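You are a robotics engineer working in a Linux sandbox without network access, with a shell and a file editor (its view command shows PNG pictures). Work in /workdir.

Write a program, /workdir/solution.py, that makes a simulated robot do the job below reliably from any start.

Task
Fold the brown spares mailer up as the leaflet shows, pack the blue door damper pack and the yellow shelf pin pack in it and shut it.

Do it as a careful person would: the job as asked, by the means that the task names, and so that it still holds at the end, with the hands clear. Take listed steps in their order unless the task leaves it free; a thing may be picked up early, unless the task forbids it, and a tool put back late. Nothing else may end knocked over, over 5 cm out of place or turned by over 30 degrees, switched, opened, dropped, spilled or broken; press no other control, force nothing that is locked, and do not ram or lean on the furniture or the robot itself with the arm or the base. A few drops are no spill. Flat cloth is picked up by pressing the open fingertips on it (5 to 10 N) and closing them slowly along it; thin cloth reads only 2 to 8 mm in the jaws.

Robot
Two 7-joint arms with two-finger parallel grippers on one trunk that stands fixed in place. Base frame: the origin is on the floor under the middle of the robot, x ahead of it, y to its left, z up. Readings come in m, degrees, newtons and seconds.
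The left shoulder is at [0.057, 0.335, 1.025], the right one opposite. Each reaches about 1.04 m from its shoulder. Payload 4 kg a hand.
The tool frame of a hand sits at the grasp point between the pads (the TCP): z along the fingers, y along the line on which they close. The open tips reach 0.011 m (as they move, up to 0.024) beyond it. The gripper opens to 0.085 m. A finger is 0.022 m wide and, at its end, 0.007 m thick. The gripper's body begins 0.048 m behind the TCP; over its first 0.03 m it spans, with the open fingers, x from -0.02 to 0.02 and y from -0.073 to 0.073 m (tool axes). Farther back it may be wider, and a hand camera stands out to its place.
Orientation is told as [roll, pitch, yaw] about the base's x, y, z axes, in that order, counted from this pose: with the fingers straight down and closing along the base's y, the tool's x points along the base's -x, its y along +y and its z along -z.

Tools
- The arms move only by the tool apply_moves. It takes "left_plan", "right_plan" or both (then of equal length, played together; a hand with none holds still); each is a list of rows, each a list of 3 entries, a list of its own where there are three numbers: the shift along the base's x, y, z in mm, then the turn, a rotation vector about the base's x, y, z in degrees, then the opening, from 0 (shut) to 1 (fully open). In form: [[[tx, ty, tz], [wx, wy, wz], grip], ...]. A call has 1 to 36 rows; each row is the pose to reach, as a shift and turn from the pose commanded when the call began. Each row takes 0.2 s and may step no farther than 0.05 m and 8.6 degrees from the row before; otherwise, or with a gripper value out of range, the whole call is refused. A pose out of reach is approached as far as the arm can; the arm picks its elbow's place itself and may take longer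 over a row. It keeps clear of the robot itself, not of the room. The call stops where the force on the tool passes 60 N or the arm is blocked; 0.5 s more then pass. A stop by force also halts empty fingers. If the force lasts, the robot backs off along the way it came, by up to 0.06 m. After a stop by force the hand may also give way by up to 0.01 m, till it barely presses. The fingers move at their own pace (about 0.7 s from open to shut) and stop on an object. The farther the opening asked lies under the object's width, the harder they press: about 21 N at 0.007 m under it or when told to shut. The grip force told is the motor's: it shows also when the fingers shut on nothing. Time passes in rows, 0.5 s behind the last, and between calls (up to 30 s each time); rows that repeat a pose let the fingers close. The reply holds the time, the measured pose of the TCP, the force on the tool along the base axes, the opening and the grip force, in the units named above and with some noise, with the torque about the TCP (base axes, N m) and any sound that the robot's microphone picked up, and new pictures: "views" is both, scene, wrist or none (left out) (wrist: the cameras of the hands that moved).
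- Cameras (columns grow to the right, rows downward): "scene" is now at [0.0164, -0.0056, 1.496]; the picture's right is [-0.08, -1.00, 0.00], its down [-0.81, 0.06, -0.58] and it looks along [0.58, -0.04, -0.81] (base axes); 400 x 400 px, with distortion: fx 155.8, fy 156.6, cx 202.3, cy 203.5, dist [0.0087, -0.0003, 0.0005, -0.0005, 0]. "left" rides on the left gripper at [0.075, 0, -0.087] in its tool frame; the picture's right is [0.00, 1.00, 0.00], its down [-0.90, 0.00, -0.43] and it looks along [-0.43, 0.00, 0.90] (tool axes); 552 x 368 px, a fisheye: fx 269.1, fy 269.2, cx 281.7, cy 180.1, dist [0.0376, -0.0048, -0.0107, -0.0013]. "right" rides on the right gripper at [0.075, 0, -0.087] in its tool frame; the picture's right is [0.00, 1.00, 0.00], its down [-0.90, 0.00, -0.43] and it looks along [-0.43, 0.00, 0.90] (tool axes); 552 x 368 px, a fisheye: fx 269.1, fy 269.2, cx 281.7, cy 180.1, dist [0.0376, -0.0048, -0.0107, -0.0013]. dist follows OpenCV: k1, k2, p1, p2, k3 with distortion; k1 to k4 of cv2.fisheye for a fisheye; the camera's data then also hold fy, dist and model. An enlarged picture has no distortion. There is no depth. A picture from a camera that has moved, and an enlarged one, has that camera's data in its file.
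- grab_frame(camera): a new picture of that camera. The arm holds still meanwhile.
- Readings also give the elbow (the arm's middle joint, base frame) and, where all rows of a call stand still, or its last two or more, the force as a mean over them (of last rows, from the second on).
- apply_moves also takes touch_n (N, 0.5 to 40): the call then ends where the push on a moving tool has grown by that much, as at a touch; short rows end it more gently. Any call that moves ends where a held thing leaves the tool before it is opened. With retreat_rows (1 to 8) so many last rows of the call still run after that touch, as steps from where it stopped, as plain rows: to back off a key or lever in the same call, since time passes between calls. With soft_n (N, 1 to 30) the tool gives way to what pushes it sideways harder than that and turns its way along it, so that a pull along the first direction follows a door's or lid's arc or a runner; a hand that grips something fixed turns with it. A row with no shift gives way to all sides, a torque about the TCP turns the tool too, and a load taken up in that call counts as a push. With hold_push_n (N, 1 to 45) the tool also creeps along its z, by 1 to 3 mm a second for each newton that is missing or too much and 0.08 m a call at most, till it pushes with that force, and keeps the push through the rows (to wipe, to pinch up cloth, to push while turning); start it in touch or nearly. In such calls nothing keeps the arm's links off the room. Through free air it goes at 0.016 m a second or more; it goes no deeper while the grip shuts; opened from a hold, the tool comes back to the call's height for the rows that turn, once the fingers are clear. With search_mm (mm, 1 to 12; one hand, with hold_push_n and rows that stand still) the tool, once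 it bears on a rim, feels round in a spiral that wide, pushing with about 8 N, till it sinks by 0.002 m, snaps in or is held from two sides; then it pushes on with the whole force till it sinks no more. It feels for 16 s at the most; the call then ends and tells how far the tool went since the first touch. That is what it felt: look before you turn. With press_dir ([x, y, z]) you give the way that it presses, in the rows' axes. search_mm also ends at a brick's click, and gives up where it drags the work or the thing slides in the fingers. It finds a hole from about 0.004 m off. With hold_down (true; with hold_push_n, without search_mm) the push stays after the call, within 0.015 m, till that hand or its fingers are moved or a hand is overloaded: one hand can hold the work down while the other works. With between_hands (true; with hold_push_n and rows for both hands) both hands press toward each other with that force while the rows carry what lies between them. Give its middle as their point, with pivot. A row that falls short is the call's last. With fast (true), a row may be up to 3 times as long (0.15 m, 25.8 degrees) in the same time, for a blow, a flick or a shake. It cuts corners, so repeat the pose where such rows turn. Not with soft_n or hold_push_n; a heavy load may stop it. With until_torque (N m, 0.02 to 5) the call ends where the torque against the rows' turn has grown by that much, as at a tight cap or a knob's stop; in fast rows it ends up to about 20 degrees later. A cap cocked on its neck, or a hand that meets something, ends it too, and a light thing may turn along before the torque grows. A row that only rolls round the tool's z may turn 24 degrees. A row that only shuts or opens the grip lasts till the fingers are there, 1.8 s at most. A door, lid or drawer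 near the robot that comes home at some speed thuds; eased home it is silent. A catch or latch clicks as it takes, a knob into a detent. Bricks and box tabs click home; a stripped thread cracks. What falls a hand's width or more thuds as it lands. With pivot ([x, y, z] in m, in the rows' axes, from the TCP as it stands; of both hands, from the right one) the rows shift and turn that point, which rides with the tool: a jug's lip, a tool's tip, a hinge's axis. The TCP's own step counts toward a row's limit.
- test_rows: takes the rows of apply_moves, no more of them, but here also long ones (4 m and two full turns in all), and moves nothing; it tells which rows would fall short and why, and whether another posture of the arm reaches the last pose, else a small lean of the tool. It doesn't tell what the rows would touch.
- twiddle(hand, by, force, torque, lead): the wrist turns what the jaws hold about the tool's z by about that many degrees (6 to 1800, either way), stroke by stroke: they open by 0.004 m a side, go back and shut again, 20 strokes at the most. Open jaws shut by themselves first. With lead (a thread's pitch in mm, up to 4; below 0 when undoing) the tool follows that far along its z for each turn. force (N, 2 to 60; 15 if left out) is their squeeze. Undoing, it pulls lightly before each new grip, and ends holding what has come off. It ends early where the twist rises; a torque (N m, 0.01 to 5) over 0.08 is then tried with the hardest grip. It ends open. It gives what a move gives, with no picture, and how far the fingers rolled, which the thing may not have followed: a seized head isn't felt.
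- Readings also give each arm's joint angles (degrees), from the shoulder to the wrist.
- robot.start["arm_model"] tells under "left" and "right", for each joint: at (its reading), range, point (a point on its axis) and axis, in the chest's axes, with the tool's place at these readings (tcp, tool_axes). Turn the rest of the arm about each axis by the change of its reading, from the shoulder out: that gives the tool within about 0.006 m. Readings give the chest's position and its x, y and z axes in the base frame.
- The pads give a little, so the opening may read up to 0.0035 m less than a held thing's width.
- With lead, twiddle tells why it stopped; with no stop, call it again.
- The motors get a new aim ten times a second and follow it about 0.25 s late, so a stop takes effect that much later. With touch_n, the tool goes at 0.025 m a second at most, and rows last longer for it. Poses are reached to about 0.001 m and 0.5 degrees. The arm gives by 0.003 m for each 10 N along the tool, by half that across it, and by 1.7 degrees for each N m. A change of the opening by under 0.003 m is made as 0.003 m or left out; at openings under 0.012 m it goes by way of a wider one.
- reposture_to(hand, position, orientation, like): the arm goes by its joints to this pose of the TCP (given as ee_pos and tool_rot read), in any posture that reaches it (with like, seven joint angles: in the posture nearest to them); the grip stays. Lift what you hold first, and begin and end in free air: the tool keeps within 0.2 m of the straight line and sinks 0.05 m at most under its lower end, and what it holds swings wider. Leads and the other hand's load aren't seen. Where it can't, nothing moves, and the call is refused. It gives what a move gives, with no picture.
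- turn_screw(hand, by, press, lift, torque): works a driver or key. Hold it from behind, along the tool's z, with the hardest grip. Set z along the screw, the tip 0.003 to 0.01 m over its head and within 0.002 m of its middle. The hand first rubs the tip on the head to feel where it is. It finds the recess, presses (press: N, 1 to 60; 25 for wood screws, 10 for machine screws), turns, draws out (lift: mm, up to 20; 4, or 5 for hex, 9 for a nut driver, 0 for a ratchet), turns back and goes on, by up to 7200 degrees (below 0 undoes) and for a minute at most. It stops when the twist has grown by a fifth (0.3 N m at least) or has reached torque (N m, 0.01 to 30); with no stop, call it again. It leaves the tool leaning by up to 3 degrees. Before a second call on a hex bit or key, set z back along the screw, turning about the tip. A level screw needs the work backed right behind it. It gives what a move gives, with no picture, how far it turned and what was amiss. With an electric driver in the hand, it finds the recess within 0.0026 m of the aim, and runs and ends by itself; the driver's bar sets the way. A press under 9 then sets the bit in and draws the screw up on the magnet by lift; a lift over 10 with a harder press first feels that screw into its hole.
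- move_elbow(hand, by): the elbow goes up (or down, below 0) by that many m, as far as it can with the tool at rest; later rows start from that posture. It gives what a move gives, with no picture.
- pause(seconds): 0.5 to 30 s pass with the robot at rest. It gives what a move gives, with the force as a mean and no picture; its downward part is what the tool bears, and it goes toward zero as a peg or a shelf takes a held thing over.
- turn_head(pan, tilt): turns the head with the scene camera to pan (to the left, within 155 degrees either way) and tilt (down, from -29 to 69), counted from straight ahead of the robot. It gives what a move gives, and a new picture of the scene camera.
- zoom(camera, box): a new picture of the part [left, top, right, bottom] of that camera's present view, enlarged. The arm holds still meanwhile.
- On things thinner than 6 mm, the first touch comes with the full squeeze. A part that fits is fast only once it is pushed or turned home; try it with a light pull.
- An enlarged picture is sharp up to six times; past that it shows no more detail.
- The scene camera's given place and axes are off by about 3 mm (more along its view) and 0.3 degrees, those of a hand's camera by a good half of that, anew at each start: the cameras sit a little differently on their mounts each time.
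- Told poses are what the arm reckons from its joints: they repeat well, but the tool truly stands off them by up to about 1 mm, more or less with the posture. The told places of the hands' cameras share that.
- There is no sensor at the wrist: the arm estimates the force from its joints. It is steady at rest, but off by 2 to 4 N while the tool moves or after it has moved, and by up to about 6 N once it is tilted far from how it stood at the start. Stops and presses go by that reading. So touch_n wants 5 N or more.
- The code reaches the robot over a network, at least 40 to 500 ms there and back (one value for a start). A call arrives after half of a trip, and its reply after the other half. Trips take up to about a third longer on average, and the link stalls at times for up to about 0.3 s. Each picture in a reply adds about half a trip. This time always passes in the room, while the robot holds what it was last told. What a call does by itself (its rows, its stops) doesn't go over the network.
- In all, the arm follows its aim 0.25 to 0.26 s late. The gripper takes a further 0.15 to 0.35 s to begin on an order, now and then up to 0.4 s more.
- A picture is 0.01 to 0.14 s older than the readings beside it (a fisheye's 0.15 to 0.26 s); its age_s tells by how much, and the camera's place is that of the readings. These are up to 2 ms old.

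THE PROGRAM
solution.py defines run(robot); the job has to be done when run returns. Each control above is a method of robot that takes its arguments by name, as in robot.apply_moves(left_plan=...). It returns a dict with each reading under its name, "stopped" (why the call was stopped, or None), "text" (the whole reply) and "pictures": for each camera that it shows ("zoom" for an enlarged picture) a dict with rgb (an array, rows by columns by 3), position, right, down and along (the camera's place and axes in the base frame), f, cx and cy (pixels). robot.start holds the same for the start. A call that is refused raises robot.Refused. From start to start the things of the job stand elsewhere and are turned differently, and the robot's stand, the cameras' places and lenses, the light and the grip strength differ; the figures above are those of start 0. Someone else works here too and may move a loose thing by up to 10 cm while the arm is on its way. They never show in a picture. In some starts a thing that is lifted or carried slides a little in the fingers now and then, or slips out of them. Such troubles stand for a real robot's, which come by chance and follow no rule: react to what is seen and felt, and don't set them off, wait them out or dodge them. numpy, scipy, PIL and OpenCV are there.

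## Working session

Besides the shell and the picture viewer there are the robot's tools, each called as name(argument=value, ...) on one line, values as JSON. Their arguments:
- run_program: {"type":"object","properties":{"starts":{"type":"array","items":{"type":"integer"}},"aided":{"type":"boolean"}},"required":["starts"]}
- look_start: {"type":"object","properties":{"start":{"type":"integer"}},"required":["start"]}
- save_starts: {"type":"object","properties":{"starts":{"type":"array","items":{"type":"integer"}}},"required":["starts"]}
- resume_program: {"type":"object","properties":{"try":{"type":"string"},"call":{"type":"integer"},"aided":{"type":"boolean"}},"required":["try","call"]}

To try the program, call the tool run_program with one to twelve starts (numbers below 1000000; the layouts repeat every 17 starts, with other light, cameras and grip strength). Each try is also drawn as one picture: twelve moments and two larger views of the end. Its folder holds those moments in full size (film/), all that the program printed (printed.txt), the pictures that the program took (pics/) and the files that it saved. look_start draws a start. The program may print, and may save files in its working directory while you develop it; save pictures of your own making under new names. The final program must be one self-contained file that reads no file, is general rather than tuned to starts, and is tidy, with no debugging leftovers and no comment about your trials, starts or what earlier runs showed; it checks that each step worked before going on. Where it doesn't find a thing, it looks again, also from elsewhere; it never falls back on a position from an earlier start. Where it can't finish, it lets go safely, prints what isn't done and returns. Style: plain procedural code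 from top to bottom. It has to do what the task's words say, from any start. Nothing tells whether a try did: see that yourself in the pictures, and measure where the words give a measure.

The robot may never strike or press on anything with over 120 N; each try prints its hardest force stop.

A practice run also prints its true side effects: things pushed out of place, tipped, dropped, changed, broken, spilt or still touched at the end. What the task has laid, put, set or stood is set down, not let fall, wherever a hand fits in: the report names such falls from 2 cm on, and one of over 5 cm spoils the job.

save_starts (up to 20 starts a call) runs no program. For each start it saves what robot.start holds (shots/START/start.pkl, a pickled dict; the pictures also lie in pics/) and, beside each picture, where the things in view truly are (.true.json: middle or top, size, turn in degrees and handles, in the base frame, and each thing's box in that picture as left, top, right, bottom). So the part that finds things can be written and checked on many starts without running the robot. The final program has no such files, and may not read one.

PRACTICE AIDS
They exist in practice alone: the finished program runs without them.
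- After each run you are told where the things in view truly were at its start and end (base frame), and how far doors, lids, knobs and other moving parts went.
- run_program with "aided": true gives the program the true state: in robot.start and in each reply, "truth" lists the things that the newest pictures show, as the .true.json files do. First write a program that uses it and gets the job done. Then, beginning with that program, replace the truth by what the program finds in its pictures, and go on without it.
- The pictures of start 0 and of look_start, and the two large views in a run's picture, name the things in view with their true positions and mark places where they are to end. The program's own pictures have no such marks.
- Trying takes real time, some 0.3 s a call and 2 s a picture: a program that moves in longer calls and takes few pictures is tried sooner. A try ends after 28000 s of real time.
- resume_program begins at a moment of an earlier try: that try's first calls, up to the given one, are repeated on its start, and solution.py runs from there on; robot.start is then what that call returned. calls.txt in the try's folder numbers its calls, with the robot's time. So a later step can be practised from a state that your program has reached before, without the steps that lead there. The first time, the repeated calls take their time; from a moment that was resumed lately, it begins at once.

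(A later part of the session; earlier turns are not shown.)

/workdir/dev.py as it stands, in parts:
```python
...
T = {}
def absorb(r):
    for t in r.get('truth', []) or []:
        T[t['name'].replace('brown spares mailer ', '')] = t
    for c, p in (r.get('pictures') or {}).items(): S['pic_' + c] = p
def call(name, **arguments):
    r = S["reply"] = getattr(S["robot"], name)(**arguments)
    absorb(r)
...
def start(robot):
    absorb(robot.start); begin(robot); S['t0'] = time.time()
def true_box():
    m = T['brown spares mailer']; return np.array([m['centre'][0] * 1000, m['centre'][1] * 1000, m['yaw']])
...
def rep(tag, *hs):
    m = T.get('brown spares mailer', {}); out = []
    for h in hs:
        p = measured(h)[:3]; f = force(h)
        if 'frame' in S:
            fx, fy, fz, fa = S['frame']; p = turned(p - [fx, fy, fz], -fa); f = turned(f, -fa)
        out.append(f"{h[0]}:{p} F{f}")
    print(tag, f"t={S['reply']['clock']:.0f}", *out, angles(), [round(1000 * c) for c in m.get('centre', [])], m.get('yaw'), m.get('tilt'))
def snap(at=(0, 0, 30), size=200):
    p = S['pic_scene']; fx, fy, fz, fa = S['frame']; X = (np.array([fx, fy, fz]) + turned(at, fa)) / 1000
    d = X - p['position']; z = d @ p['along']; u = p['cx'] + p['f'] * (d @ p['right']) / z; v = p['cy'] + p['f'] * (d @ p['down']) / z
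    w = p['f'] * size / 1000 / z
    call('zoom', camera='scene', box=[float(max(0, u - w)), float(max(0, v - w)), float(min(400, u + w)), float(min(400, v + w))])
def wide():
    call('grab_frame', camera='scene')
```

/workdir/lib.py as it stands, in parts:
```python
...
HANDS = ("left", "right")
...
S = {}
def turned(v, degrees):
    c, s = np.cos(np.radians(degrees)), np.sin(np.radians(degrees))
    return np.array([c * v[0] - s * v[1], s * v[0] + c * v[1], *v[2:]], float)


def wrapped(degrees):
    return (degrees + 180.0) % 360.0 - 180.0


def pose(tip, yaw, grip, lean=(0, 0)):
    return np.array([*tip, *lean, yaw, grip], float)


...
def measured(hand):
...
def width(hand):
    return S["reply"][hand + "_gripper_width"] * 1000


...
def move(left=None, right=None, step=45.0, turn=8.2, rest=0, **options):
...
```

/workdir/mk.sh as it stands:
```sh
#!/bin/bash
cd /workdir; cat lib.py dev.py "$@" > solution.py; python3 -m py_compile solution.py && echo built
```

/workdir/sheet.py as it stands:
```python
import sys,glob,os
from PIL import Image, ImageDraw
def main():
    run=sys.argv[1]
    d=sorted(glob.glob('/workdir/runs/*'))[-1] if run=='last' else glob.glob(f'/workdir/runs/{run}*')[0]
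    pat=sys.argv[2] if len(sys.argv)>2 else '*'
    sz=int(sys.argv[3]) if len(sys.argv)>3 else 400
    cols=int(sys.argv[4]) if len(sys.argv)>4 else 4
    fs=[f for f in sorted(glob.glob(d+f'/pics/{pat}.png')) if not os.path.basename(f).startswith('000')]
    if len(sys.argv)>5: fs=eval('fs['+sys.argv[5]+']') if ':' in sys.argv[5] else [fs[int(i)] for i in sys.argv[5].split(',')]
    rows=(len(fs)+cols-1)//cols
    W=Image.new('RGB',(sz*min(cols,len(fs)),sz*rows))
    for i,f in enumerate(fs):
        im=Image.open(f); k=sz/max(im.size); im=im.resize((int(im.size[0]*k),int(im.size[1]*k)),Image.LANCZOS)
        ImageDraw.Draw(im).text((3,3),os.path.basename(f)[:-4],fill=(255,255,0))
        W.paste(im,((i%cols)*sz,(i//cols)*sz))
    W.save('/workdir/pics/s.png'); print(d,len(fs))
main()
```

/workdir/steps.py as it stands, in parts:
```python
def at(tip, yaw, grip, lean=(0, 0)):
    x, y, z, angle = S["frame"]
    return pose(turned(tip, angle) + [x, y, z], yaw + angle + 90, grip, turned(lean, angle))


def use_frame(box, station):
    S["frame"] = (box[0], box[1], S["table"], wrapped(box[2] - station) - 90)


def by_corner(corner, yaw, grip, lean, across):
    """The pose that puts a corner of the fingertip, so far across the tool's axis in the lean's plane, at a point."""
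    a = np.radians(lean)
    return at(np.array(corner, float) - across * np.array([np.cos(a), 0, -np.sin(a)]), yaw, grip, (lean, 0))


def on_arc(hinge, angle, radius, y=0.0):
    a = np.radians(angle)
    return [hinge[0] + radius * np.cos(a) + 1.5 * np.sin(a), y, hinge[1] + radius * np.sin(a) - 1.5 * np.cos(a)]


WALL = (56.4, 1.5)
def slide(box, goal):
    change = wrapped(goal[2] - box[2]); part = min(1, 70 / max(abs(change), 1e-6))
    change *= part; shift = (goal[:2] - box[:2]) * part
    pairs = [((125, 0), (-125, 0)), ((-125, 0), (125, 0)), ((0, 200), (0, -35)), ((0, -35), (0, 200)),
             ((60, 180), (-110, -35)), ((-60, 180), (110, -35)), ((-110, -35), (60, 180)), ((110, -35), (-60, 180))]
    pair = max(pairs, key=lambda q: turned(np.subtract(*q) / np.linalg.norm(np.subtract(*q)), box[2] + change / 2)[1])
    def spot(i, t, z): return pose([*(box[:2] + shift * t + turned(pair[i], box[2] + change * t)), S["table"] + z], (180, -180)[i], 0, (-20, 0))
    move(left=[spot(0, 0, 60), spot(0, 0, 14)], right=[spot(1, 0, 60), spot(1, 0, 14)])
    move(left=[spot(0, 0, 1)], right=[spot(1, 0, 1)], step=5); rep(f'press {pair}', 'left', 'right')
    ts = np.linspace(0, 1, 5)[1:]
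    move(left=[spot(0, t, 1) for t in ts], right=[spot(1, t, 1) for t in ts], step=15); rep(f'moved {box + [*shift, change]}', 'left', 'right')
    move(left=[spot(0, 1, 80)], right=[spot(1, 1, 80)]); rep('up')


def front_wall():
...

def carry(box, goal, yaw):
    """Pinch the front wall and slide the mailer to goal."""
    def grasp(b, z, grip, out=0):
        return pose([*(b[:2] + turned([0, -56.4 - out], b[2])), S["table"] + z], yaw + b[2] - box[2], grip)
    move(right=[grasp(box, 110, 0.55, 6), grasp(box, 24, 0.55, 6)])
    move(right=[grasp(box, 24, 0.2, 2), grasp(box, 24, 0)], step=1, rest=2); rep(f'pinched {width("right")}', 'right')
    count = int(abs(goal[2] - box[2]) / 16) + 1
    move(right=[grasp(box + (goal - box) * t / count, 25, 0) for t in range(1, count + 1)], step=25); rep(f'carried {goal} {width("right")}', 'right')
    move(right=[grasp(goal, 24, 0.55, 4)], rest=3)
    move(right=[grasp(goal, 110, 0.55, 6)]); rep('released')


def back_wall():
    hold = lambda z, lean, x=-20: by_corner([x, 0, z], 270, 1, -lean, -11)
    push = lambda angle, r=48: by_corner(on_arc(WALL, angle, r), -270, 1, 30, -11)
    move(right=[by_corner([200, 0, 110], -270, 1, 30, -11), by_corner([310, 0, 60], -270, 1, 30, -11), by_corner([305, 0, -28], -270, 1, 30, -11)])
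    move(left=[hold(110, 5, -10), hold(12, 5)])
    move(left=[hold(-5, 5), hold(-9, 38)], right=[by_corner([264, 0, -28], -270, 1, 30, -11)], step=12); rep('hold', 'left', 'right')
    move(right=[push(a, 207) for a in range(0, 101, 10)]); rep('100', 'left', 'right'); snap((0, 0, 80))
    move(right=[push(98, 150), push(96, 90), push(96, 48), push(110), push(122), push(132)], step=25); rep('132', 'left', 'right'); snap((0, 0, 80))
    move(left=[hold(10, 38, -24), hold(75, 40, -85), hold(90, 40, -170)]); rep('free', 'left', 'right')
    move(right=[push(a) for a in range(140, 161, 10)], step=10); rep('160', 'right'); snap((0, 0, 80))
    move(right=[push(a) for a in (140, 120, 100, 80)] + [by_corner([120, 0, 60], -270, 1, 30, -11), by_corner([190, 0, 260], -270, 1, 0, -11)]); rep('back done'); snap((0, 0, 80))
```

View /workdir/pics/s.png

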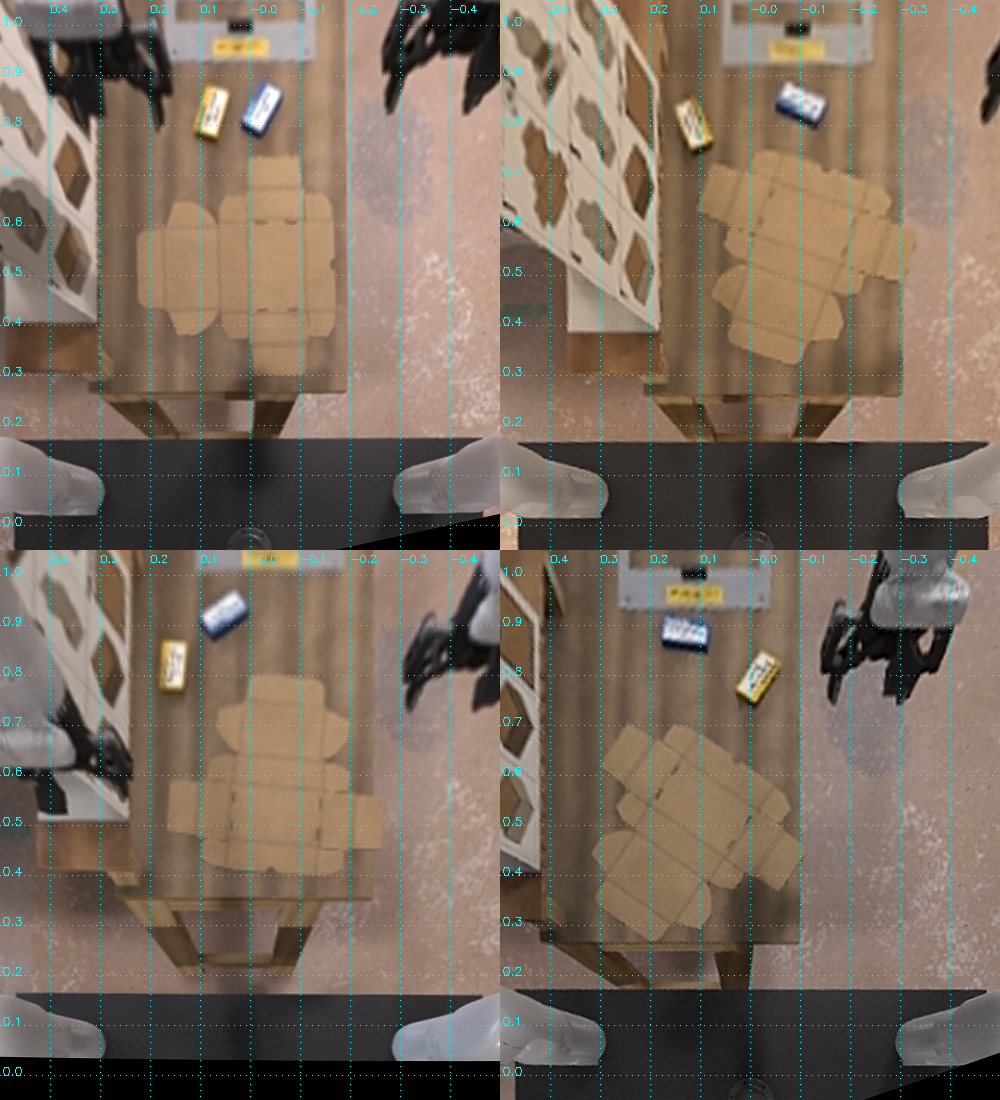

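```bash
cd /workdir; python3 - <<'E'
import re
s=open('dev.py').read()
s=s.replace("    absorb(r)\n    if name == 'apply_moves':","""    absorb(r)
    S['n'] = S.get('n', 0) + 1
    if 'left_elbow' in r:
        with open('log.txt', 'a') as f:
            print(S['n'], name, f"{r['clock']:.1f}", *[f"{h[0]} {np.round(measured(h)[:6]).astype(int)} el {np.round(np.array(r[h + '_elbow']) * 1000).astype(int)} j {np.round(r[h + '_joint angles']).astype(int)}" for h in HANDS], file=f)
    if name == 'apply_moves':""")
open('dev.py','w').write(s)
s=open('steps.py').read()
a=s.index('def carry'); b=s.index('def back_wall')
s=s[:a]+'''OUTLINE = np.array([(s * x, y) for s in (-1, 1) for x, y in ((142, -113), (219, -54), (219, 54), (132, 201), (77, 270), (60, 278))])


def carry(box, goal, yaw, lid_flat=False):
    """Pinch the front wall and slide the mailer to goal."""
    def grasp(b, z, grip, out=0):
        return pose([*(b[:2] + turned([0, -56.4 - out], b[2])), S["table"] + z], yaw + b[2] - box[2], grip)
    move(right=[grasp(box, 110, 0.55, 8), grasp(box, 24, 0.55, 8)])
    move(right=[grasp(box, 24, 0.2, 3), grasp(box, 24, 0)], rest=3); rep(f'pinched {width("right")}', 'right')
    count = int(abs(goal[2] - box[2]) / 16) + 1
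    way = [box + (goal - box) * t / count for t in range(1, count + 1)]
    for b in way:
        b[0] = max(b[0], 195 - min(turned(c, b[2])[0] for c in OUTLINE if lid_flat or c[1] < 60))
    move(right=[grasp(b, 25, 0) for b in way], step=25); rep(f'carried {way[-1]} {width("right")}', 'right')
    move(right=[grasp(way[-1], 24, 0.55, 6)], rest=3)
    move(right=[grasp(way[-1], 110, 0.55, 8)]); rep('released')


'''+s[b:]
s=s.replace("(180, -180)[i], 0, (-20, 0))","(180, -180)[i], 0, (0, (0, -20)[i]))").replace("spot(0, 0, 1)]","spot(0, 0, -2)]").replace("spot(0, t, 1)","spot(0, t, -2)")
open('steps.py','w').write(s)
E
cat > e4.py <<'E'

def run(robot):
    start(robot); S['table'] = 730
    lf = np.array(T['mailer leaflet']['centre']) * 1000; edge = lf[1] - 530; cx = 460
    move(left=[pose([450, edge + 330, 950], 180, 0)], right=[pose([450, edge + 30, 950], -180, 0)])
    slide(true_box(), np.array([cx - 10, edge + 55, 0]))
    use_frame(true_box(), 0)
    front_wall()
    box = true_box()
    move(left=[pose([450, edge + 330, 900], 270, 1)])
    carry(box, np.array([cx, edge + 80, 180]), -180 + box[2], True)
    use_frame(true_box(), 180)
    back_wall()
    print(time.time() - S['t0'])
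E
./mk.sh steps.py e4.py
```

```text
built
```

run_program(starts=[16], aided=true)

```text
start 16: the program ran to its end; ended at 80 s after 32 calls; force stops 0; side effects: none; picture: runs/016_start16/film.png
truly, at the start (base frame, m): brown spares mailer middle [0.507, -0.06, 0.731], turned 1.0 degrees; blue door damper pack middle [0.81, -0.031, 0.738], turned -29.0 degrees; brown spares mailer inside top [0.507, -0.056, 0.733], turned 1.0 degrees; yellow shelf pin pack middle [0.802, 0.067, 0.738], turned -17.0 degrees; mailer leaflet middle [0.55, 0.333, 0.987], turned 0.0 degrees; brown spares mailer tuck flap middle [0.502, 0.191, 0.731], turned to -0.0 degrees (shut 90.0, open 0.0); brown spares mailer lid middle [0.504, 0.111, 0.731], turned to -0.0 degrees (shut 90.0, open 0.0); brown spares mailer right lid wing middle [0.607, 0.114, 0.731], turned to 0.0 degrees (shut 90.0, open 0.0); brown spares mailer left lid wing middle [0.4, 0.109, 0.731], turned to 0.0 degrees (shut 90.0, open 0.0); brown spares mailer back wall middle [0.505, 0.027, 0.731], turned to -0.0 degrees (shut 90.0, open 0.0); brown spares mailer front wall middle [0.509, -0.145, 0.731], turned to 0.0 degrees (shut 90.0, open 0.0); brown spares mailer right back ear middle [0.62, 0.027, 0.731], turned to 0.0 degrees (shut 90.0, open 0.0); brown spares mailer left back ear middle [0.391, 0.023, 0.731], turned to 0.0 degrees (shut 90.0, open 0.0); brown spares mailer left front ear middle [0.394, -0.147, 0.731], turned to -0.0 degrees (shut 90.0, open 0.0); brown spares mailer right front ear middle [0.624, -0.142, 0.731], turned to -0.0 degrees (shut 90.0, open 0.0); brown spares mailer left outer wall middle [0.384, -0.062, 0.731], turned to -0.0 degrees (shut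 90.0, open 0.0)
truly, at the end (base frame, m): brown spares mailer middle [0.46, -0.051, 0.731], turned -180.0 degrees; blue door damper pack middle [0.81, -0.031, 0.738], turned -29.0 degrees; brown spares mailer inside top [0.46, -0.055, 0.733], turned -180.0 degrees; yellow shelf pin pack middle [0.802, 0.067, 0.738], turned -17.0 degrees; brown spares mailer front wall middle [0.46, 0.015, 0.759], turned to 71.6 degrees (shut 90.0, open 0.0); brown spares mailer left front ear middle [0.574, 0.02, 0.757], turned to -12.4 degrees (shut 90.0, open 0.0); brown spares mailer right front ear middle [0.345, 0.019, 0.757], turned to -12.4 degrees (shut 90.0, open 0.0); brown spares mailer tuck flap middle [0.46, -0.193, 0.907], turned to 1.1 degrees (shut 90.0, open 0.0); brown spares mailer back wall middle [0.46, -0.121, 0.758], turned to 63.5 degrees (shut 90.0, open 0.0); brown spares mailer left outer wall middle [0.583, -0.051, 0.732], turned to 0.0 degrees (shut 90.0, open 0.0); brown spares mailer right outer wall middle [0.337, -0.052, 0.732], turned to 0.0 degrees (shut 90.0, open 0.0); brown spares mailer lid middle [0.46, -0.158, 0.834], turned to 0.6 degrees (shut 90.0, open 0.0); brown spares mailer left wall top middle [0.616, -0.051, 0.732], turned to 0.0 degrees (shut 90.0, open 0.0); brown spares mailer right wall top middle [0.304, -0.052, 0.732], turned to 0.0 degrees (shut 90.0, open 0.0); brown spares mailer left back ear middle [0.575, -0.12, 0.757], turned to 0.0 degrees (shut 90.0, open 0.0); brown spares mailer right back ear middle [0.345, -0.121, 0.757], turned to 0.2 degrees (shut 90.0, open 0.0)
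truly, parts that move: brown spares mailer tuck flap turns from 90 (shut) to 0 (open) degrees: -0 at the start, -0 to 3.6 on the way, 1.1 at the end; brown spares mailer lid turns from 90 (shut) to 0 (open) degrees: -0 at the start, -7.4 to 9.5 on the way, 0.6 at the end; brown spares mailer right lid wing turns from 90 (shut) to 0 (open) degrees: 0 at the start, 0 to 0.2 on the way, 0.2 at the end; brown spares mailer left lid wing turns from 90 (shut) to 0 (open) degrees: 0 at the start, 0 to 0.1 on the way, 0.1 at the end; brown spares mailer back wall turns from 90 (shut) to 0 (open) degrees: -0 at the start, -0 to 129.9 on the way, 63.5 at the end; brown spares mailer front wall turns from 90 (shut) to 0 (open) degrees: 0 at the start, 0 to 146 on the way, 71.6 at the end; brown spares mailer right back ear turns from 90 (shut) to 0 (open) degrees: 0 at the start, 0 to 0.2 on the way, 0.2 at the end; brown spares mailer left back ear turns from 90 (shut) to 0 (open) degrees: 0 at the start, 0 to 0 on the way, 0 at the end
press ((0, 200), (0, -35)) t=10 l:[504.2 140.1 732.5] F[-0.9  2.8 10.7] r:[507.8 -94.9 733.8] F[-2.1  1.   6.1]  [507, -60, 731] 1.0 0
moved [ 450. -142.    0.] t=13 l:[453.   60.  732.5] F[ 2.2  3.3 11.4] r:[ 451.5 -175.2  734. ] F[1.  2.5 6.2]  [464, -127, 732] 2.0 0
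up t=15  [463, -128, 732] 2.0 0
hold t=21 l:[-5.9 -0.3  8.2] F[-6.7 -2.5 25.1] r:[114.9  -0.8 -23.3] F[0.  0.  0.4]  [463, -128, 731] 2.0 0
90 t=23 l:[-5.9 -0.3  8.2] F[-6.8 -2.5 24.7] r:[68.4 -0.6 43.9] F[ 3.  -2.  -2.2] FW=89 [463, -128, 731] 2.0 0
160 t=26 l:[-5.9 -0.3  8.2] F[-6.6 -2.1 24.5] r:[26.9  0.9 23. ] F[11.3 -4.5 20. ] FW=146 LFE=-22 RFE=-22 [463, -128, 731] 2.0 0
front done t=31 FW=75 LFE=-12 RFE=-12 [463, -128, 732] 2.0 0
pinched 2.8 t=38 r:[55.6  0.3 24.6] F[-0.3  0.8  2.3] FW=90 LFE=-12 RFE=-12 [464, -127, 732] 2.0 0
carried [ 460. -117.  180.] 2.8 t=45 r:[-67.9  -1.1  25.4] F[-2.2  0.5  1.1] FW=90 LFE=-12 RFE=-12 [459, -117, 732] -180.0 0
released t=48 FW=75 LFE=-12 RFE=-12 [460, -115, 732] -180.0 0
hold t=63 l:[-7.4  0.5  8.7] F[ 1.8 -1.2 16.6] r:[273.3  -0.  -33.4] F[-0.4 -1.4 -0.4] FW=72 LFE=-12 RFE=-12 [461, -117, 731] 180.0 0
100 t=67 l:[-7.4  0.5  8.7] F[ 1.1 -1.5 17.1] r:[ 31.7   0.1 199.9] F[ 0.1 -0.5  1.1] BW=93 FW=72 LFE=-12 lid=10 RFE=-12 TF=4 [461, -117, 731] 180.0 0
132 t=70 l:[-7.5  0.6  8.7] F[ 0.9 -1.4 17. ] r:[39.1  0.7 33.3] F[ 5.5 -2.6  5.4] BW=129 FW=72 LFE=-12 lid=-6 RFE=-12 TF=1 [461, -117, 731] 180.0 0
free t=73 l:[-161.5   -0.5   97.3] F[-0.8  0.3 -0.5] r:[35.3  0.3 31.9] F[-0.1 -1.8  1.5] BW=80 FW=72 LFE=-12 RFE=-12 TF=1 [460, -70, 731] -180.0 0
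160 t=75 r:[21.4  0.2 13.4] F[ 0.3 -0.6  1.7] BW=77 FW=72 LFE=-12 RFE=-12 TF=1 [460, -53, 732] -180.0 0
back done t=80 BW=64 FW=72 LFE=-12 RFE=-12 TF=1 [460, -51, 731] -180.0 0
213.35177373886108
```

```bash
cd /workdir; d=$(ls -d runs/* | tail -1); ls $d; cat $d/log.txt | sed 's/  */ /g; s/apply_moves//' ; python3 sheet.py last '*zoom' 450 4
```

```text
calls.txt
film
film.png
log.txt
pics
printed.txt
solution.py
1  4.7 l [456 136 968 0 0 164] el [ 207 281 1416] j [ 20 22 -8 92 3 66 -13] r [ 455 -171 971 0 0 -164] el [ 203 -309 1420] j [ 11 20 -15 95 6 66 -11]
2  6.5 l [450 133 951 0 0 180] el [ 203 275 1417] j [ 23 21 -5 94 2 65 -28] r [ 450 -167 950 0 0 -180] el [ 201 -301 1420] j [ 14 20 -12 96 4 64 -27]
3  8.8 l [504 140 744 0 0 180] el [ 335 229 1327] j [ 21 44 -3 98 3 38 -26] r [ 507 -95 744 0 -20 -180] el [ 367 -327 1312] j [ 2 47 -21 102 -9 28 -7]
4  10.4 l [504 140 733 0 0 180] el [ 341 226 1321] j [ 21 45 -3 99 3 36 -26] r [ 508 -95 734 0 -20 -180] el [ 374 -327 1305] j [ 2 48 -20 102 -9 26 -7]
5  12.9 l [453 60 733 0 0 180] el [ 309 170 1324] j [ 34 45 -1 100 2 35 -36] r [ 452 -175 734 0 -20 -180] el [ 348 -396 1325] j [-12 45 -25 116 -8 19 2]
6  15.0 l [450 58 809 0 0 180] el [ 272 195 1363] j [ 34 37 -2 98 1 46 -36] r [ 450 -176 810 0 -20 -180] el [ 289 -394 1372] j [-14 35 -28 114 -8 31 -2]
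7  19.2 l [ 463 -128 737 -1 35 272] el [ 378 214 1275] j [ 21 54 -20 100 -59 15 -67] r [ 468 -265 696 1 -30 -268] el [ 369 -462 1279] j [-22 53 -12 110 -38 32 -39]
8  21.1 l [ 463 -122 738 -1 35 272] el [ 388 219 1264] j [ 20 56 -22 100 -60 14 -65] r [ 466 -243 707 1 -30 -268] el [ 374 -447 1279] j [-19 53 -13 112 -40 30 -40]
9  23.4 l [ 463 -122 738 -1 35 272] el [ 388 218 1264] j [ 20 56 -22 100 -59 14 -65] r [ 465 -196 774 1 -30 -268] el [ 338 -399 1333] j [-13 43 -13 113 -39 34 -51]
10  25.7 l [ 463 -122 738 -1 35 272] el [ 388 218 1264] j [ 20 56 -22 100 -59 14 -65] r [ 465 -155 753 1 -30 -268] el [ 360 -386 1315] j [-10 47 -16 113 -43 28 -50]
11  28.2 l [ 463 -122 738 -1 35 272] el [ 388 218 1264] j [ 20 56 -22 100 -59 14 -65] r [ 467 -237 835 1 -30 -268] el [ 292 -401 1369] j [-16 35 -9 110 -35 46 -53]
12  30.6 l [461 -77 846 -1 35 272] el [ 306 237 1353] j [ 22 39 -11 104 -53 29 -76] r [ 467 -237 835 1 -30 -268] el [ 292 -401 1369] j [-16 35 -9 110 -35 46 -53]
13  32.6 l [451 133 900 0 0 270] el [ 206 214 1402] j [ 40 26 20 101 -10 55 -107] r [ 467 -237 835 1 -30 -268] el [ 292 -401 1369] j [-16 35 -9 110 -35 46 -53]
14  36.5 l [451 133 900 0 0 270] el [ 206 213 1402] j [ 40 26 20 101 -10 55 -107] r [ 465 -192 763 0 0 -178] el [ 324 -282 1349] j [ 12 40 -10 109 12 32 -27]
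15  38.4 l [451 133 900 0 0 270] el [ 206 213 1402] j [ 40 26 20 101 -10 55 -107] r [ 465 -184 758 0 0 -178] el [ 320 -278 1352] j [ 13 39 -10 109 12 33 -28]
16  43.6 l [451 133 900 0 0 270] el [ 206 213 1402] j [ 40 26 20 101 -10 55 -107] r [474 -63 755 0 0 -15] el [ 404 -311 1267] j [ 4 56 -49 95 50 54 92]
17  44.9 l [451 133 900 0 0 270] el [ 206 213 1402] j [ 40 26 20 101 -10 55 -107] r [460 -60 755 0 0 0] el [ 408 -318 1261] j [ 3 56 -53 97 54 56 103]
18  46.6 l [451 133 900 0 0 270] el [ 206 213 1402] j [ 40 26 20 101 -10 55 -107] r [460 -54 750 0 0 0] el [ 409 -311 1259] j [ 4 57 -53 97 54 55 102]
19  48.1 l [451 133 900 0 0 270] el [ 206 213 1402] j [ 40 26 20 101 -10 55 -107] r [460 -52 840 0 0 0] el [ 379 -327 1300] j [ 2 50 -59 92 46 65 108]
20  53.1 l [451 133 900 0 0 270] el [ 206 213 1402] j [ 40 26 20 101 -10 55 -107] r [ 460 -219 833 0 -19 -167] el [ 270 -420 1378] j [-22 33 -32 112 -3 37 10]
21  57.7 l [451 133 900 0 0 270] el [ 206 213 1402] j [ 40 26 20 101 -10 55 -107] r [ 459 -427 693 0 -30 -270] el [ 334 -548 1258] j [-38 56 -7 100 -28 45 -34]
22  60.4 l [ 460 -106 743 0 5 270] el [ 274 64 1271] j [ 52 54 12 79 -19 46 -122] r [ 460 -429 697 0 -30 -270] el [ 334 -547 1259] j [-38 56 -7 100 -28 45 -34]
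23  63.0 l [ 461 -108 739 0 39 269] el [ 423 286 1234] j [ 8 61 -36 102 -33 7 -80] r [ 460 -388 697 0 -30 -270] el [ 342 -531 1264] j [-35 55 -9 104 -30 40 -35]
24  66.9 l [ 461 -108 739 0 39 269] el [ 422 285 1234] j [ 8 61 -36 102 -33 8 -80] r [ 460 -147 930 0 -30 -270] el [ 226 -355 1411] j [ -7 24 -13 108 -32 51 -74]
26  70.5 l [ 461 -107 739 0 39 269] el [ 423 286 1234] j [ 8 61 -36 102 -33 7 -80] r [ 461 -154 763 0 -30 -270] el [ 349 -394 1324] j [-11 45 -19 115 -41 26 -55]
28  73.0 l [460 47 827 0 40 270] el [ 352 426 1313] j [-17 47 -41 113 -29 21 -75] r [ 460 -150 762 0 -30 -270] el [ 351 -392 1323] j [-11 45 -19 115 -41 26 -55]
29  75.2 l [460 46 827 0 40 270] el [ 352 424 1312] j [-16 47 -41 113 -29 21 -75] r [ 460 -136 743 0 -30 -270] el [ 367 -390 1306] j [-10 48 -21 115 -42 22 -54]
31  79.5 l [460 46 827 0 40 270] el [ 352 424 1312] j [-16 47 -41 113 -29 21 -75] r [ 460 -315 989 0 0 -270] el [ 171 -325 1431] j [ 6 15 4 97 -1 68 -91]
/workdir/runs/016_start16 4
```

View /workdir/pics/s.png

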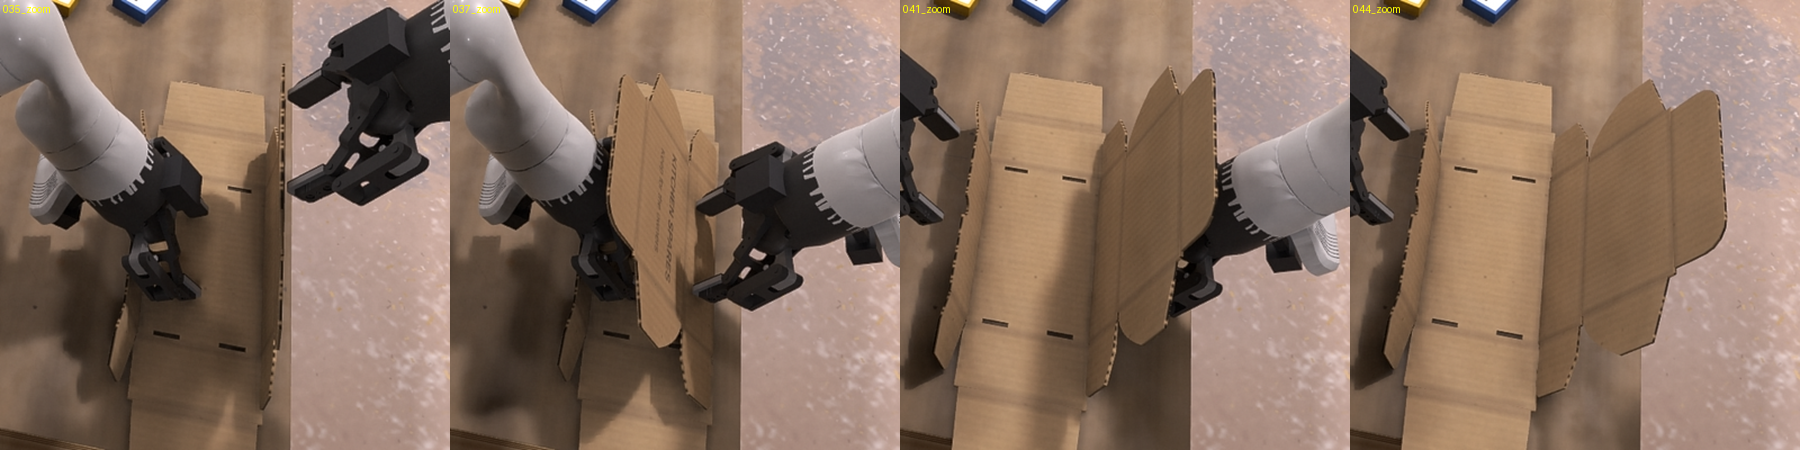

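```bash
cd /workdir; python3 - <<'E'
s=open('steps.py').read()
b=s.index('def back_wall')
s=s[:b]+'''def back_wall():
    hold = lambda z: at([0, -158, z + 3.8], 0, 1, (0, -20))
    spot = lambda x, z, lean=30: by_corner([x, -28, z], -270, 1, lean, -11)
    push = lambda angle, r=48: by_corner(on_arc(WALL, angle, r, -28), -270, 1, 30, -11)
    move(right=[spot(200, 110), spot(310, 60), spot(305, -28)], left=[at([-150, -100, 170], 0, 1), hold(100), hold(100)])
    move(left=[hold(12)])
    move(left=[hold(-13)], right=[spot(264, -28)], step=12); rep('hold', 'left', 'right')
    move(right=[push(a, 207) for a in range(0, 31, 10)]); rep('30', 'left', 'right'); snap((0, 0, 80))
    move(right=[push(a, 207) for a in range(40, 101, 10)]); rep('100', 'left', 'right')
    move(right=[push(98, 150), push(96, 90), push(96, 48), push(110), push(122), push(132)], step=25); rep('132', 'left', 'right')
    move(right=[push(a) for a in range(140, 171, 10)], step=10); rep('170', 'left', 'right'); snap((0, 0, 80))
    move(right=[push(a) for a in (150, 130, 110, 90)] + [spot(130, 50), spot(190, 260, 0)])
    move(left=[hold(20), hold(110), at([-230, -60, 170], 0, 1)]); rep('back done')


def hold_floor(z):
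    return by_corner([-48, 5 * S["front"], z], 270, 0, -15, -11)


def ear(side):
    yaw = -90 - 90 * S["front"]
    spot = lambda x, y, z=26: by_corner([x, side * y, z], yaw, 0, 52, -7)
    move(right=[spot(185, 108, 40), spot(122, 108)])
    move(right=[spot(122, 72), spot(119, 52), spot(108, 38), spot(92, 27)], step=15); rep('ear 90', 'right')
    move(right=[spot(82, 18), spot(72, 18), spot(62, 28), spot(57, 42)], step=10); rep('ear max', 'right'); snap((60, 0, 40), 130)
    move(right=[spot(62, 26), spot(75, 18), spot(110, 22), spot(185, 40, 40)], step=20); rep('ear done')


def flap():
    yaw = -90 - 90 * S["front"]
    lift = lambda angle: by_corner(on_arc((93.2, 1.5), angle, 105), yaw, 55 / 85, 45, -34.5)
    jaws = lambda x, z, gap, lean: by_corner([x, 0, z], yaw, gap / 85, lean, -gap / 2)
    move(right=[jaws(260, 40, 55, 45), jaws(255, -42, 55, 45), jaws(205, -42, 55, 45)])
    move(right=[lift(a) for a in range(0, 46, 15)], step=25); rep('flap 45', 'left', 'right'); snap((60, 0, 40), 130)
    move(right=[lift(a) for a in range(60, 91, 15)], step=20); rep('flap 90', 'left', 'right'); snap((60, 0, 40), 130)
    for k in ((70, 98, 55, 45), (56, 80, 53, 37), (50, 62, 50, 23), (55, 42, 42, 14), (66, 28, 30, 4), (80, 24, 15, 0), (90, 24, 0, 0)):
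        move(right=[jaws(*k)], step=10, turn=5, rest=1); rep(f'roll {k} {width("right"):.1f}', 'right'); snap((60, 0, 40), 130)
    move(right=[jaws(70, 24, 30, 0)], rest=2)
    move(right=[jaws(70, 110, 30, 0)]); rep('flap done'); snap((60, 0, 40), 130)
'''
open('steps.py','w').write(s)
E
cat > e5.py <<'E'

def run(robot):
    start(robot); S['table'] = 730; edge = -197; wide()
    use_frame(true_box(), 180)
    back_wall()
    box = true_box(); box[2] %= 360
    move(right=[pose([box[0], box[1] + 30, 990], -180, 0.55)])
    carry(box, np.array([480, edge + 150, 90]), box[2] - 360)
    use_frame(true_box(), 90); S['front'] = 1
    move(right=[at([200, 60, 120], -180, 0, (20, 0))], left=[at([-160, 0, 170], 270, 0)])
    move(left=[hold_floor(110), hold_floor(12)], right=[at([220, 60, 60], -180, 0, (52, 0))])
    move(left=[hold_floor(-9)], step=6); rep('hold', 'left')
    print(time.time() - S['t0'])
E
./mk.sh steps.py e5.py
```

```text
built
```

resume_program(try="016_start16", call=19, aided=true)

```text
start 16: the program ran to its end; ended at 108 s after 23 calls; force stops 0; side effects: spares box is still touched; picture: runs/017_start16/film.png
truly, at the start (base frame, m): brown spares mailer middle [0.507, -0.06, 0.731], turned 1.0 degrees; blue door damper pack middle [0.81, -0.031, 0.738], turned -29.0 degrees; brown spares mailer inside top [0.507, -0.056, 0.733], turned 1.0 degrees; yellow shelf pin pack middle [0.802, 0.067, 0.738], turned -17.0 degrees; mailer leaflet middle [0.55, 0.333, 0.987], turned 0.0 degrees; brown spares mailer tuck flap middle [0.502, 0.191, 0.731], turned to -0.0 degrees (shut 90.0, open 0.0); brown spares mailer lid middle [0.504, 0.111, 0.731], turned to -0.0 degrees (shut 90.0, open 0.0); brown spares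 mailer right lid wing middle [0.607, 0.114, 0.731], turned to 0.0 degrees (shut 90.0, open 0.0); brown spares mailer left lid wing middle [0.4, 0.109, 0.731], turned to 0.0 degrees (shut 90.0, open 0.0); brown spares mailer back wall middle [0.505, 0.027, 0.731], turned to -0.0 degrees (shut 90.0, open 0.0); brown spares mailer front wall middle [0.509, -0.145, 0.731], turned to 0.0 degrees (shut 90.0, open 0.0); brown spares mailer right back ear middle [0.62, 0.027, 0.731], turned to 0.0 degrees (shut 90.0, open 0.0); brown spares mailer left back ear middle [0.391, 0.023, 0.731], turned to 0.0 degrees (shut 90.0, open 0.0); brown spares mailer left front ear middle [0.394, -0.147, 0.731], turned to -0.0 degrees (shut 90.0, open 0.0); brown spares mailer right front ear middle [0.624, -0.142, 0.731], turned to -0.0 degrees (shut 90.0, open 0.0); brown spares mailer left outer wall middle [0.384, -0.062, 0.731], turned to -0.0 degrees (shut 90.0, open 0.0)
truly, at the end (base frame, m): brown spares mailer middle [0.482, -0.048, 0.731], turned 90.0 degrees; blue door damper pack middle [0.81, -0.031, 0.738], turned -29.0 degrees; brown spares mailer inside top [0.478, -0.048, 0.733], turned 90.0 degrees; yellow shelf pin pack middle [0.802, 0.067, 0.738], turned -17.0 degrees; brown spares mailer front wall middle [0.546, -0.048, 0.76], turned to 74.9 degrees (shut 90.0, open 0.0); brown spares mailer back wall middle [0.415, -0.048, 0.759], turned to 69.5 degrees (shut 90.0, open 0.0); brown spares mailer right outer wall middle [0.482, 0.075, 0.732], turned to 0.1 degrees (shut 90.0, open 0.0); brown spares mailer right front ear middle [0.551, 0.066, 0.757], turned to -12.4 degrees (shut 90.0, open 0.0); brown spares mailer right back ear middle [0.412, 0.067, 0.757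], turned to -7.7 degrees (shut 90.0, open 0.0); brown spares mailer left inner wall middle [0.482, -0.236, 0.732], turned to 0.0 degrees (shut 90.0, open 0.0); brown spares mailer right wall top middle [0.482, 0.108, 0.732], turned to -0.4 degrees (shut 90.0, open 0.0); brown spares mailer left wall top middle [0.482, -0.204, 0.732], turned to 0.0 degrees (shut 90.0, open 0.0); brown spares mailer left front ear middle [0.551, -0.162, 0.757], turned to -12.4 degrees (shut 90.0, open 0.0); brown spares mailer lid middle [0.385, -0.048, 0.838], turned to -0.2 degrees (shut 90.0, open 0.0); brown spares mailer right lid wing middle [0.385, 0.056, 0.839], turned to 0.2 degrees (shut 90.0, open 0.0); brown spares mailer right inner wall middle [0.482, 0.14, 0.732], turned to 0.4 degrees (shut 90.0, open 0.0)
truly, parts that move: brown spares mailer tuck flap turns from 90 (shut) to 0 (open) degrees: -0 at the start, -0 to 3.7 on the way, 1.1 at the end; brown spares mailer lid turns from 90 (shut) to 0 (open) degrees: -0 at the start, -0.2 to 13.1 on the way, -0.2 at the end; brown spares mailer right lid wing turns from 90 (shut) to 0 (open) degrees: 0 at the start, 0 to 0.2 on the way, 0.2 at the end; brown spares mailer left lid wing turns from 90 (shut) to 0 (open) degrees: 0 at the start, 0 to 0.1 on the way, 0.1 at the end; brown spares mailer back wall turns from 90 (shut) to 0 (open) degrees: -0 at the start, -0 to 146 on the way, 69.5 at the end; brown spares mailer front wall turns from 90 (shut) to 0 (open) degrees: 0 at the start, 0 to 146 on the way, 74.9 at the end; brown spares mailer right back ear turns from 90 (shut) to 0 (open) degrees: 0 at the start, -16.3 to 0.2 on the way, -7.7 at the end; brown spares mailer left back ear turns from 90 (shut) to 0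 (open) degrees: 0 at the start, -16.4 to 0 on the way, -7.7 at the end
hold t=64 l:[   0.8 -158.3    5.3] F[-7.4 -2.5 30.3] r:[274.2 -28.4 -34. ] F[-0.7 -1.3  0.2] FW=75 RFE=-12 [460, -116, 732] -180.0 0
30 t=65 l:[   0.9 -158.2    5.3] F[-6.9 -2.5 30.1] r:[246.3 -28.5  97.5] F[ 1.2 -0.2 -1.1] BW=20 FW=75 lid=13 RFE=-12 RIW=2 ROW=-1 RWT=1 TF=4 [460, -115, 737] -180.0 2
100 t=68 l:[   1.  -158.2    5.3] F[-6.2 -2.2 29.6] r:[ 31.9 -28.6 199.3] F[ 0.6 -0.8  0.1] BW=92 FW=75 lid=10 RFE=-12 TF=4 [460, -115, 732] -180.0 1
132 t=71 l:[   1.  -158.1    5.3] F[-6.5 -2.3 29.8] r:[ 37.5 -27.8  32. ] F[ 3.6 -0.5  2.2] BW=131 FW=75 RFE=-12 TF=1 [460, -115, 732] -180.0 0
170 t=73 l:[   1.  -157.9    5.3] F[-6.1 -1.6 29.3] r:[ 28.  -27.   22.2] F[20.2 -5.1 43.8] BW=145 FW=75 LBE=-11 RBE=-11 RFE=-12 [460, -115, 731] -180.0 0
back done t=80 BW=75 FW=75 LFE=-12 RBE=-8 RFE=-12 TF=1 [460, -115, 732] -180.0 0
pinched 2.8 t=88 r:[-55.7   0.1  24. ] F[0.2 1.9 0.2] BW=72 FW=90 LBE=-8 LFE=-12 RBE=-8 RFE=-12 [460, -116, 732] -180.0 0
carried [480. -47.  90.] 2.8 t=92 r:[-66.9  76.3  25.1] F[ 0.4  0.3 -0.7] BW=70 FW=89 LBE=-8 LFE=-12 RBE=-8 RFE=-12 TF=1 [480, -48, 732] 90.0 1
released t=95 BW=70 FW=75 LFE=-12 RBE=-8 RFE=-12 TF=1 [482, -48, 731] 90.0 0
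hold t=108 l:[-37.1   4.5   4.9] F[-5.5 -5.2 22.7] BW=70 FW=75 LFE=-12 RBE=-8 RFE=-12 [482, -48, 731] 90.0 0
115.02481603622437
```

```bash
cd /workdir; cat > lg.sh <<'E'
d=$(ls -d /workdir/runs/* | tail -1); cat $d/log.txt | sed 's/  */ /g; s/apply_moves//; s/\[ /[/g'
E
bash lg.sh | cut -d' ' -f1-23 | awk 'NR%2==0'; tail -1 runs/017*/calls.txt; python3 sheet.py last '*zoom' 450 4
```

```text
3  60.0 l [302 -115 834 -20 0 0] el [235 117 1343] j [52 41 -33 100 54 54 66] r
5  63.7 l [302 -116 735 -20 0 0] el [244 61 1291] j [57 51 -26 102 64 44 54] r
8  68.2 l [302 -116 735 -20 0 0] el [244 61 1291] j [57 51 -26 102 64 44 54] r
10  73.1 l [302 -116 735 -20 0 0] el [244 60 1290] j [57 51 -26 102 64 44 54] r
13  80.3 l [399 116 899 0 0 0] el [273 350 1387] j [-3 31 -52 106 29 57 120] r
15  86.3 l [399 115 899 0 0 0] el [273 349 1387] j [-3 31 -51 106 29 57 120] r
17  91.5 l [399 115 899 0 0 0] el [273 349 1387] j [-3 31 -51 106 29 57 120] r
19  94.7 l [399 115 899 0 0 0] el [273 349 1387] j [-3 31 -51 106 29 57 120] r
21  103.4 l [481 112 902 0 0 270] el [225 202 1390] j [39 29 18 92 -10 60 -108] r
23  107.5 l [486 -11 735 0 15 270] el [321 162 1309] j [34 48 5 96 -31 33 -95] r
42 107.5 s apply_moves
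/workdir/runs/017_start16 2
```

View /workdir/pics/s.png

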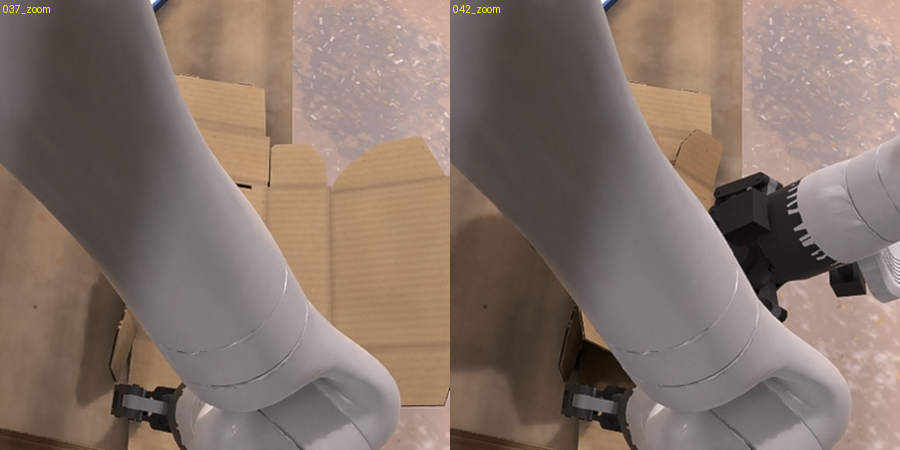

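```bash
cd /workdir; cat > e6.py <<'E'

def run(robot):
    start(robot); S['table'] = 730; edge = -197
    S['aim']['left'][5] = 270 + wrapped(S['aim']['left'][5] - 270); S['aim']['left'][6] = 0; S['aim']['right'][6] = 0
    S['aim']['left'] = measured('left'); S['aim']['right'] = measured('right')
    wide(); use_frame(true_box(), 90); S['front'] = 1
    ear(1); ear(-1)
    flap()
    print(time.time() - S['t0'])
E
./mk.sh steps.py e6.py
```

```text
built
```

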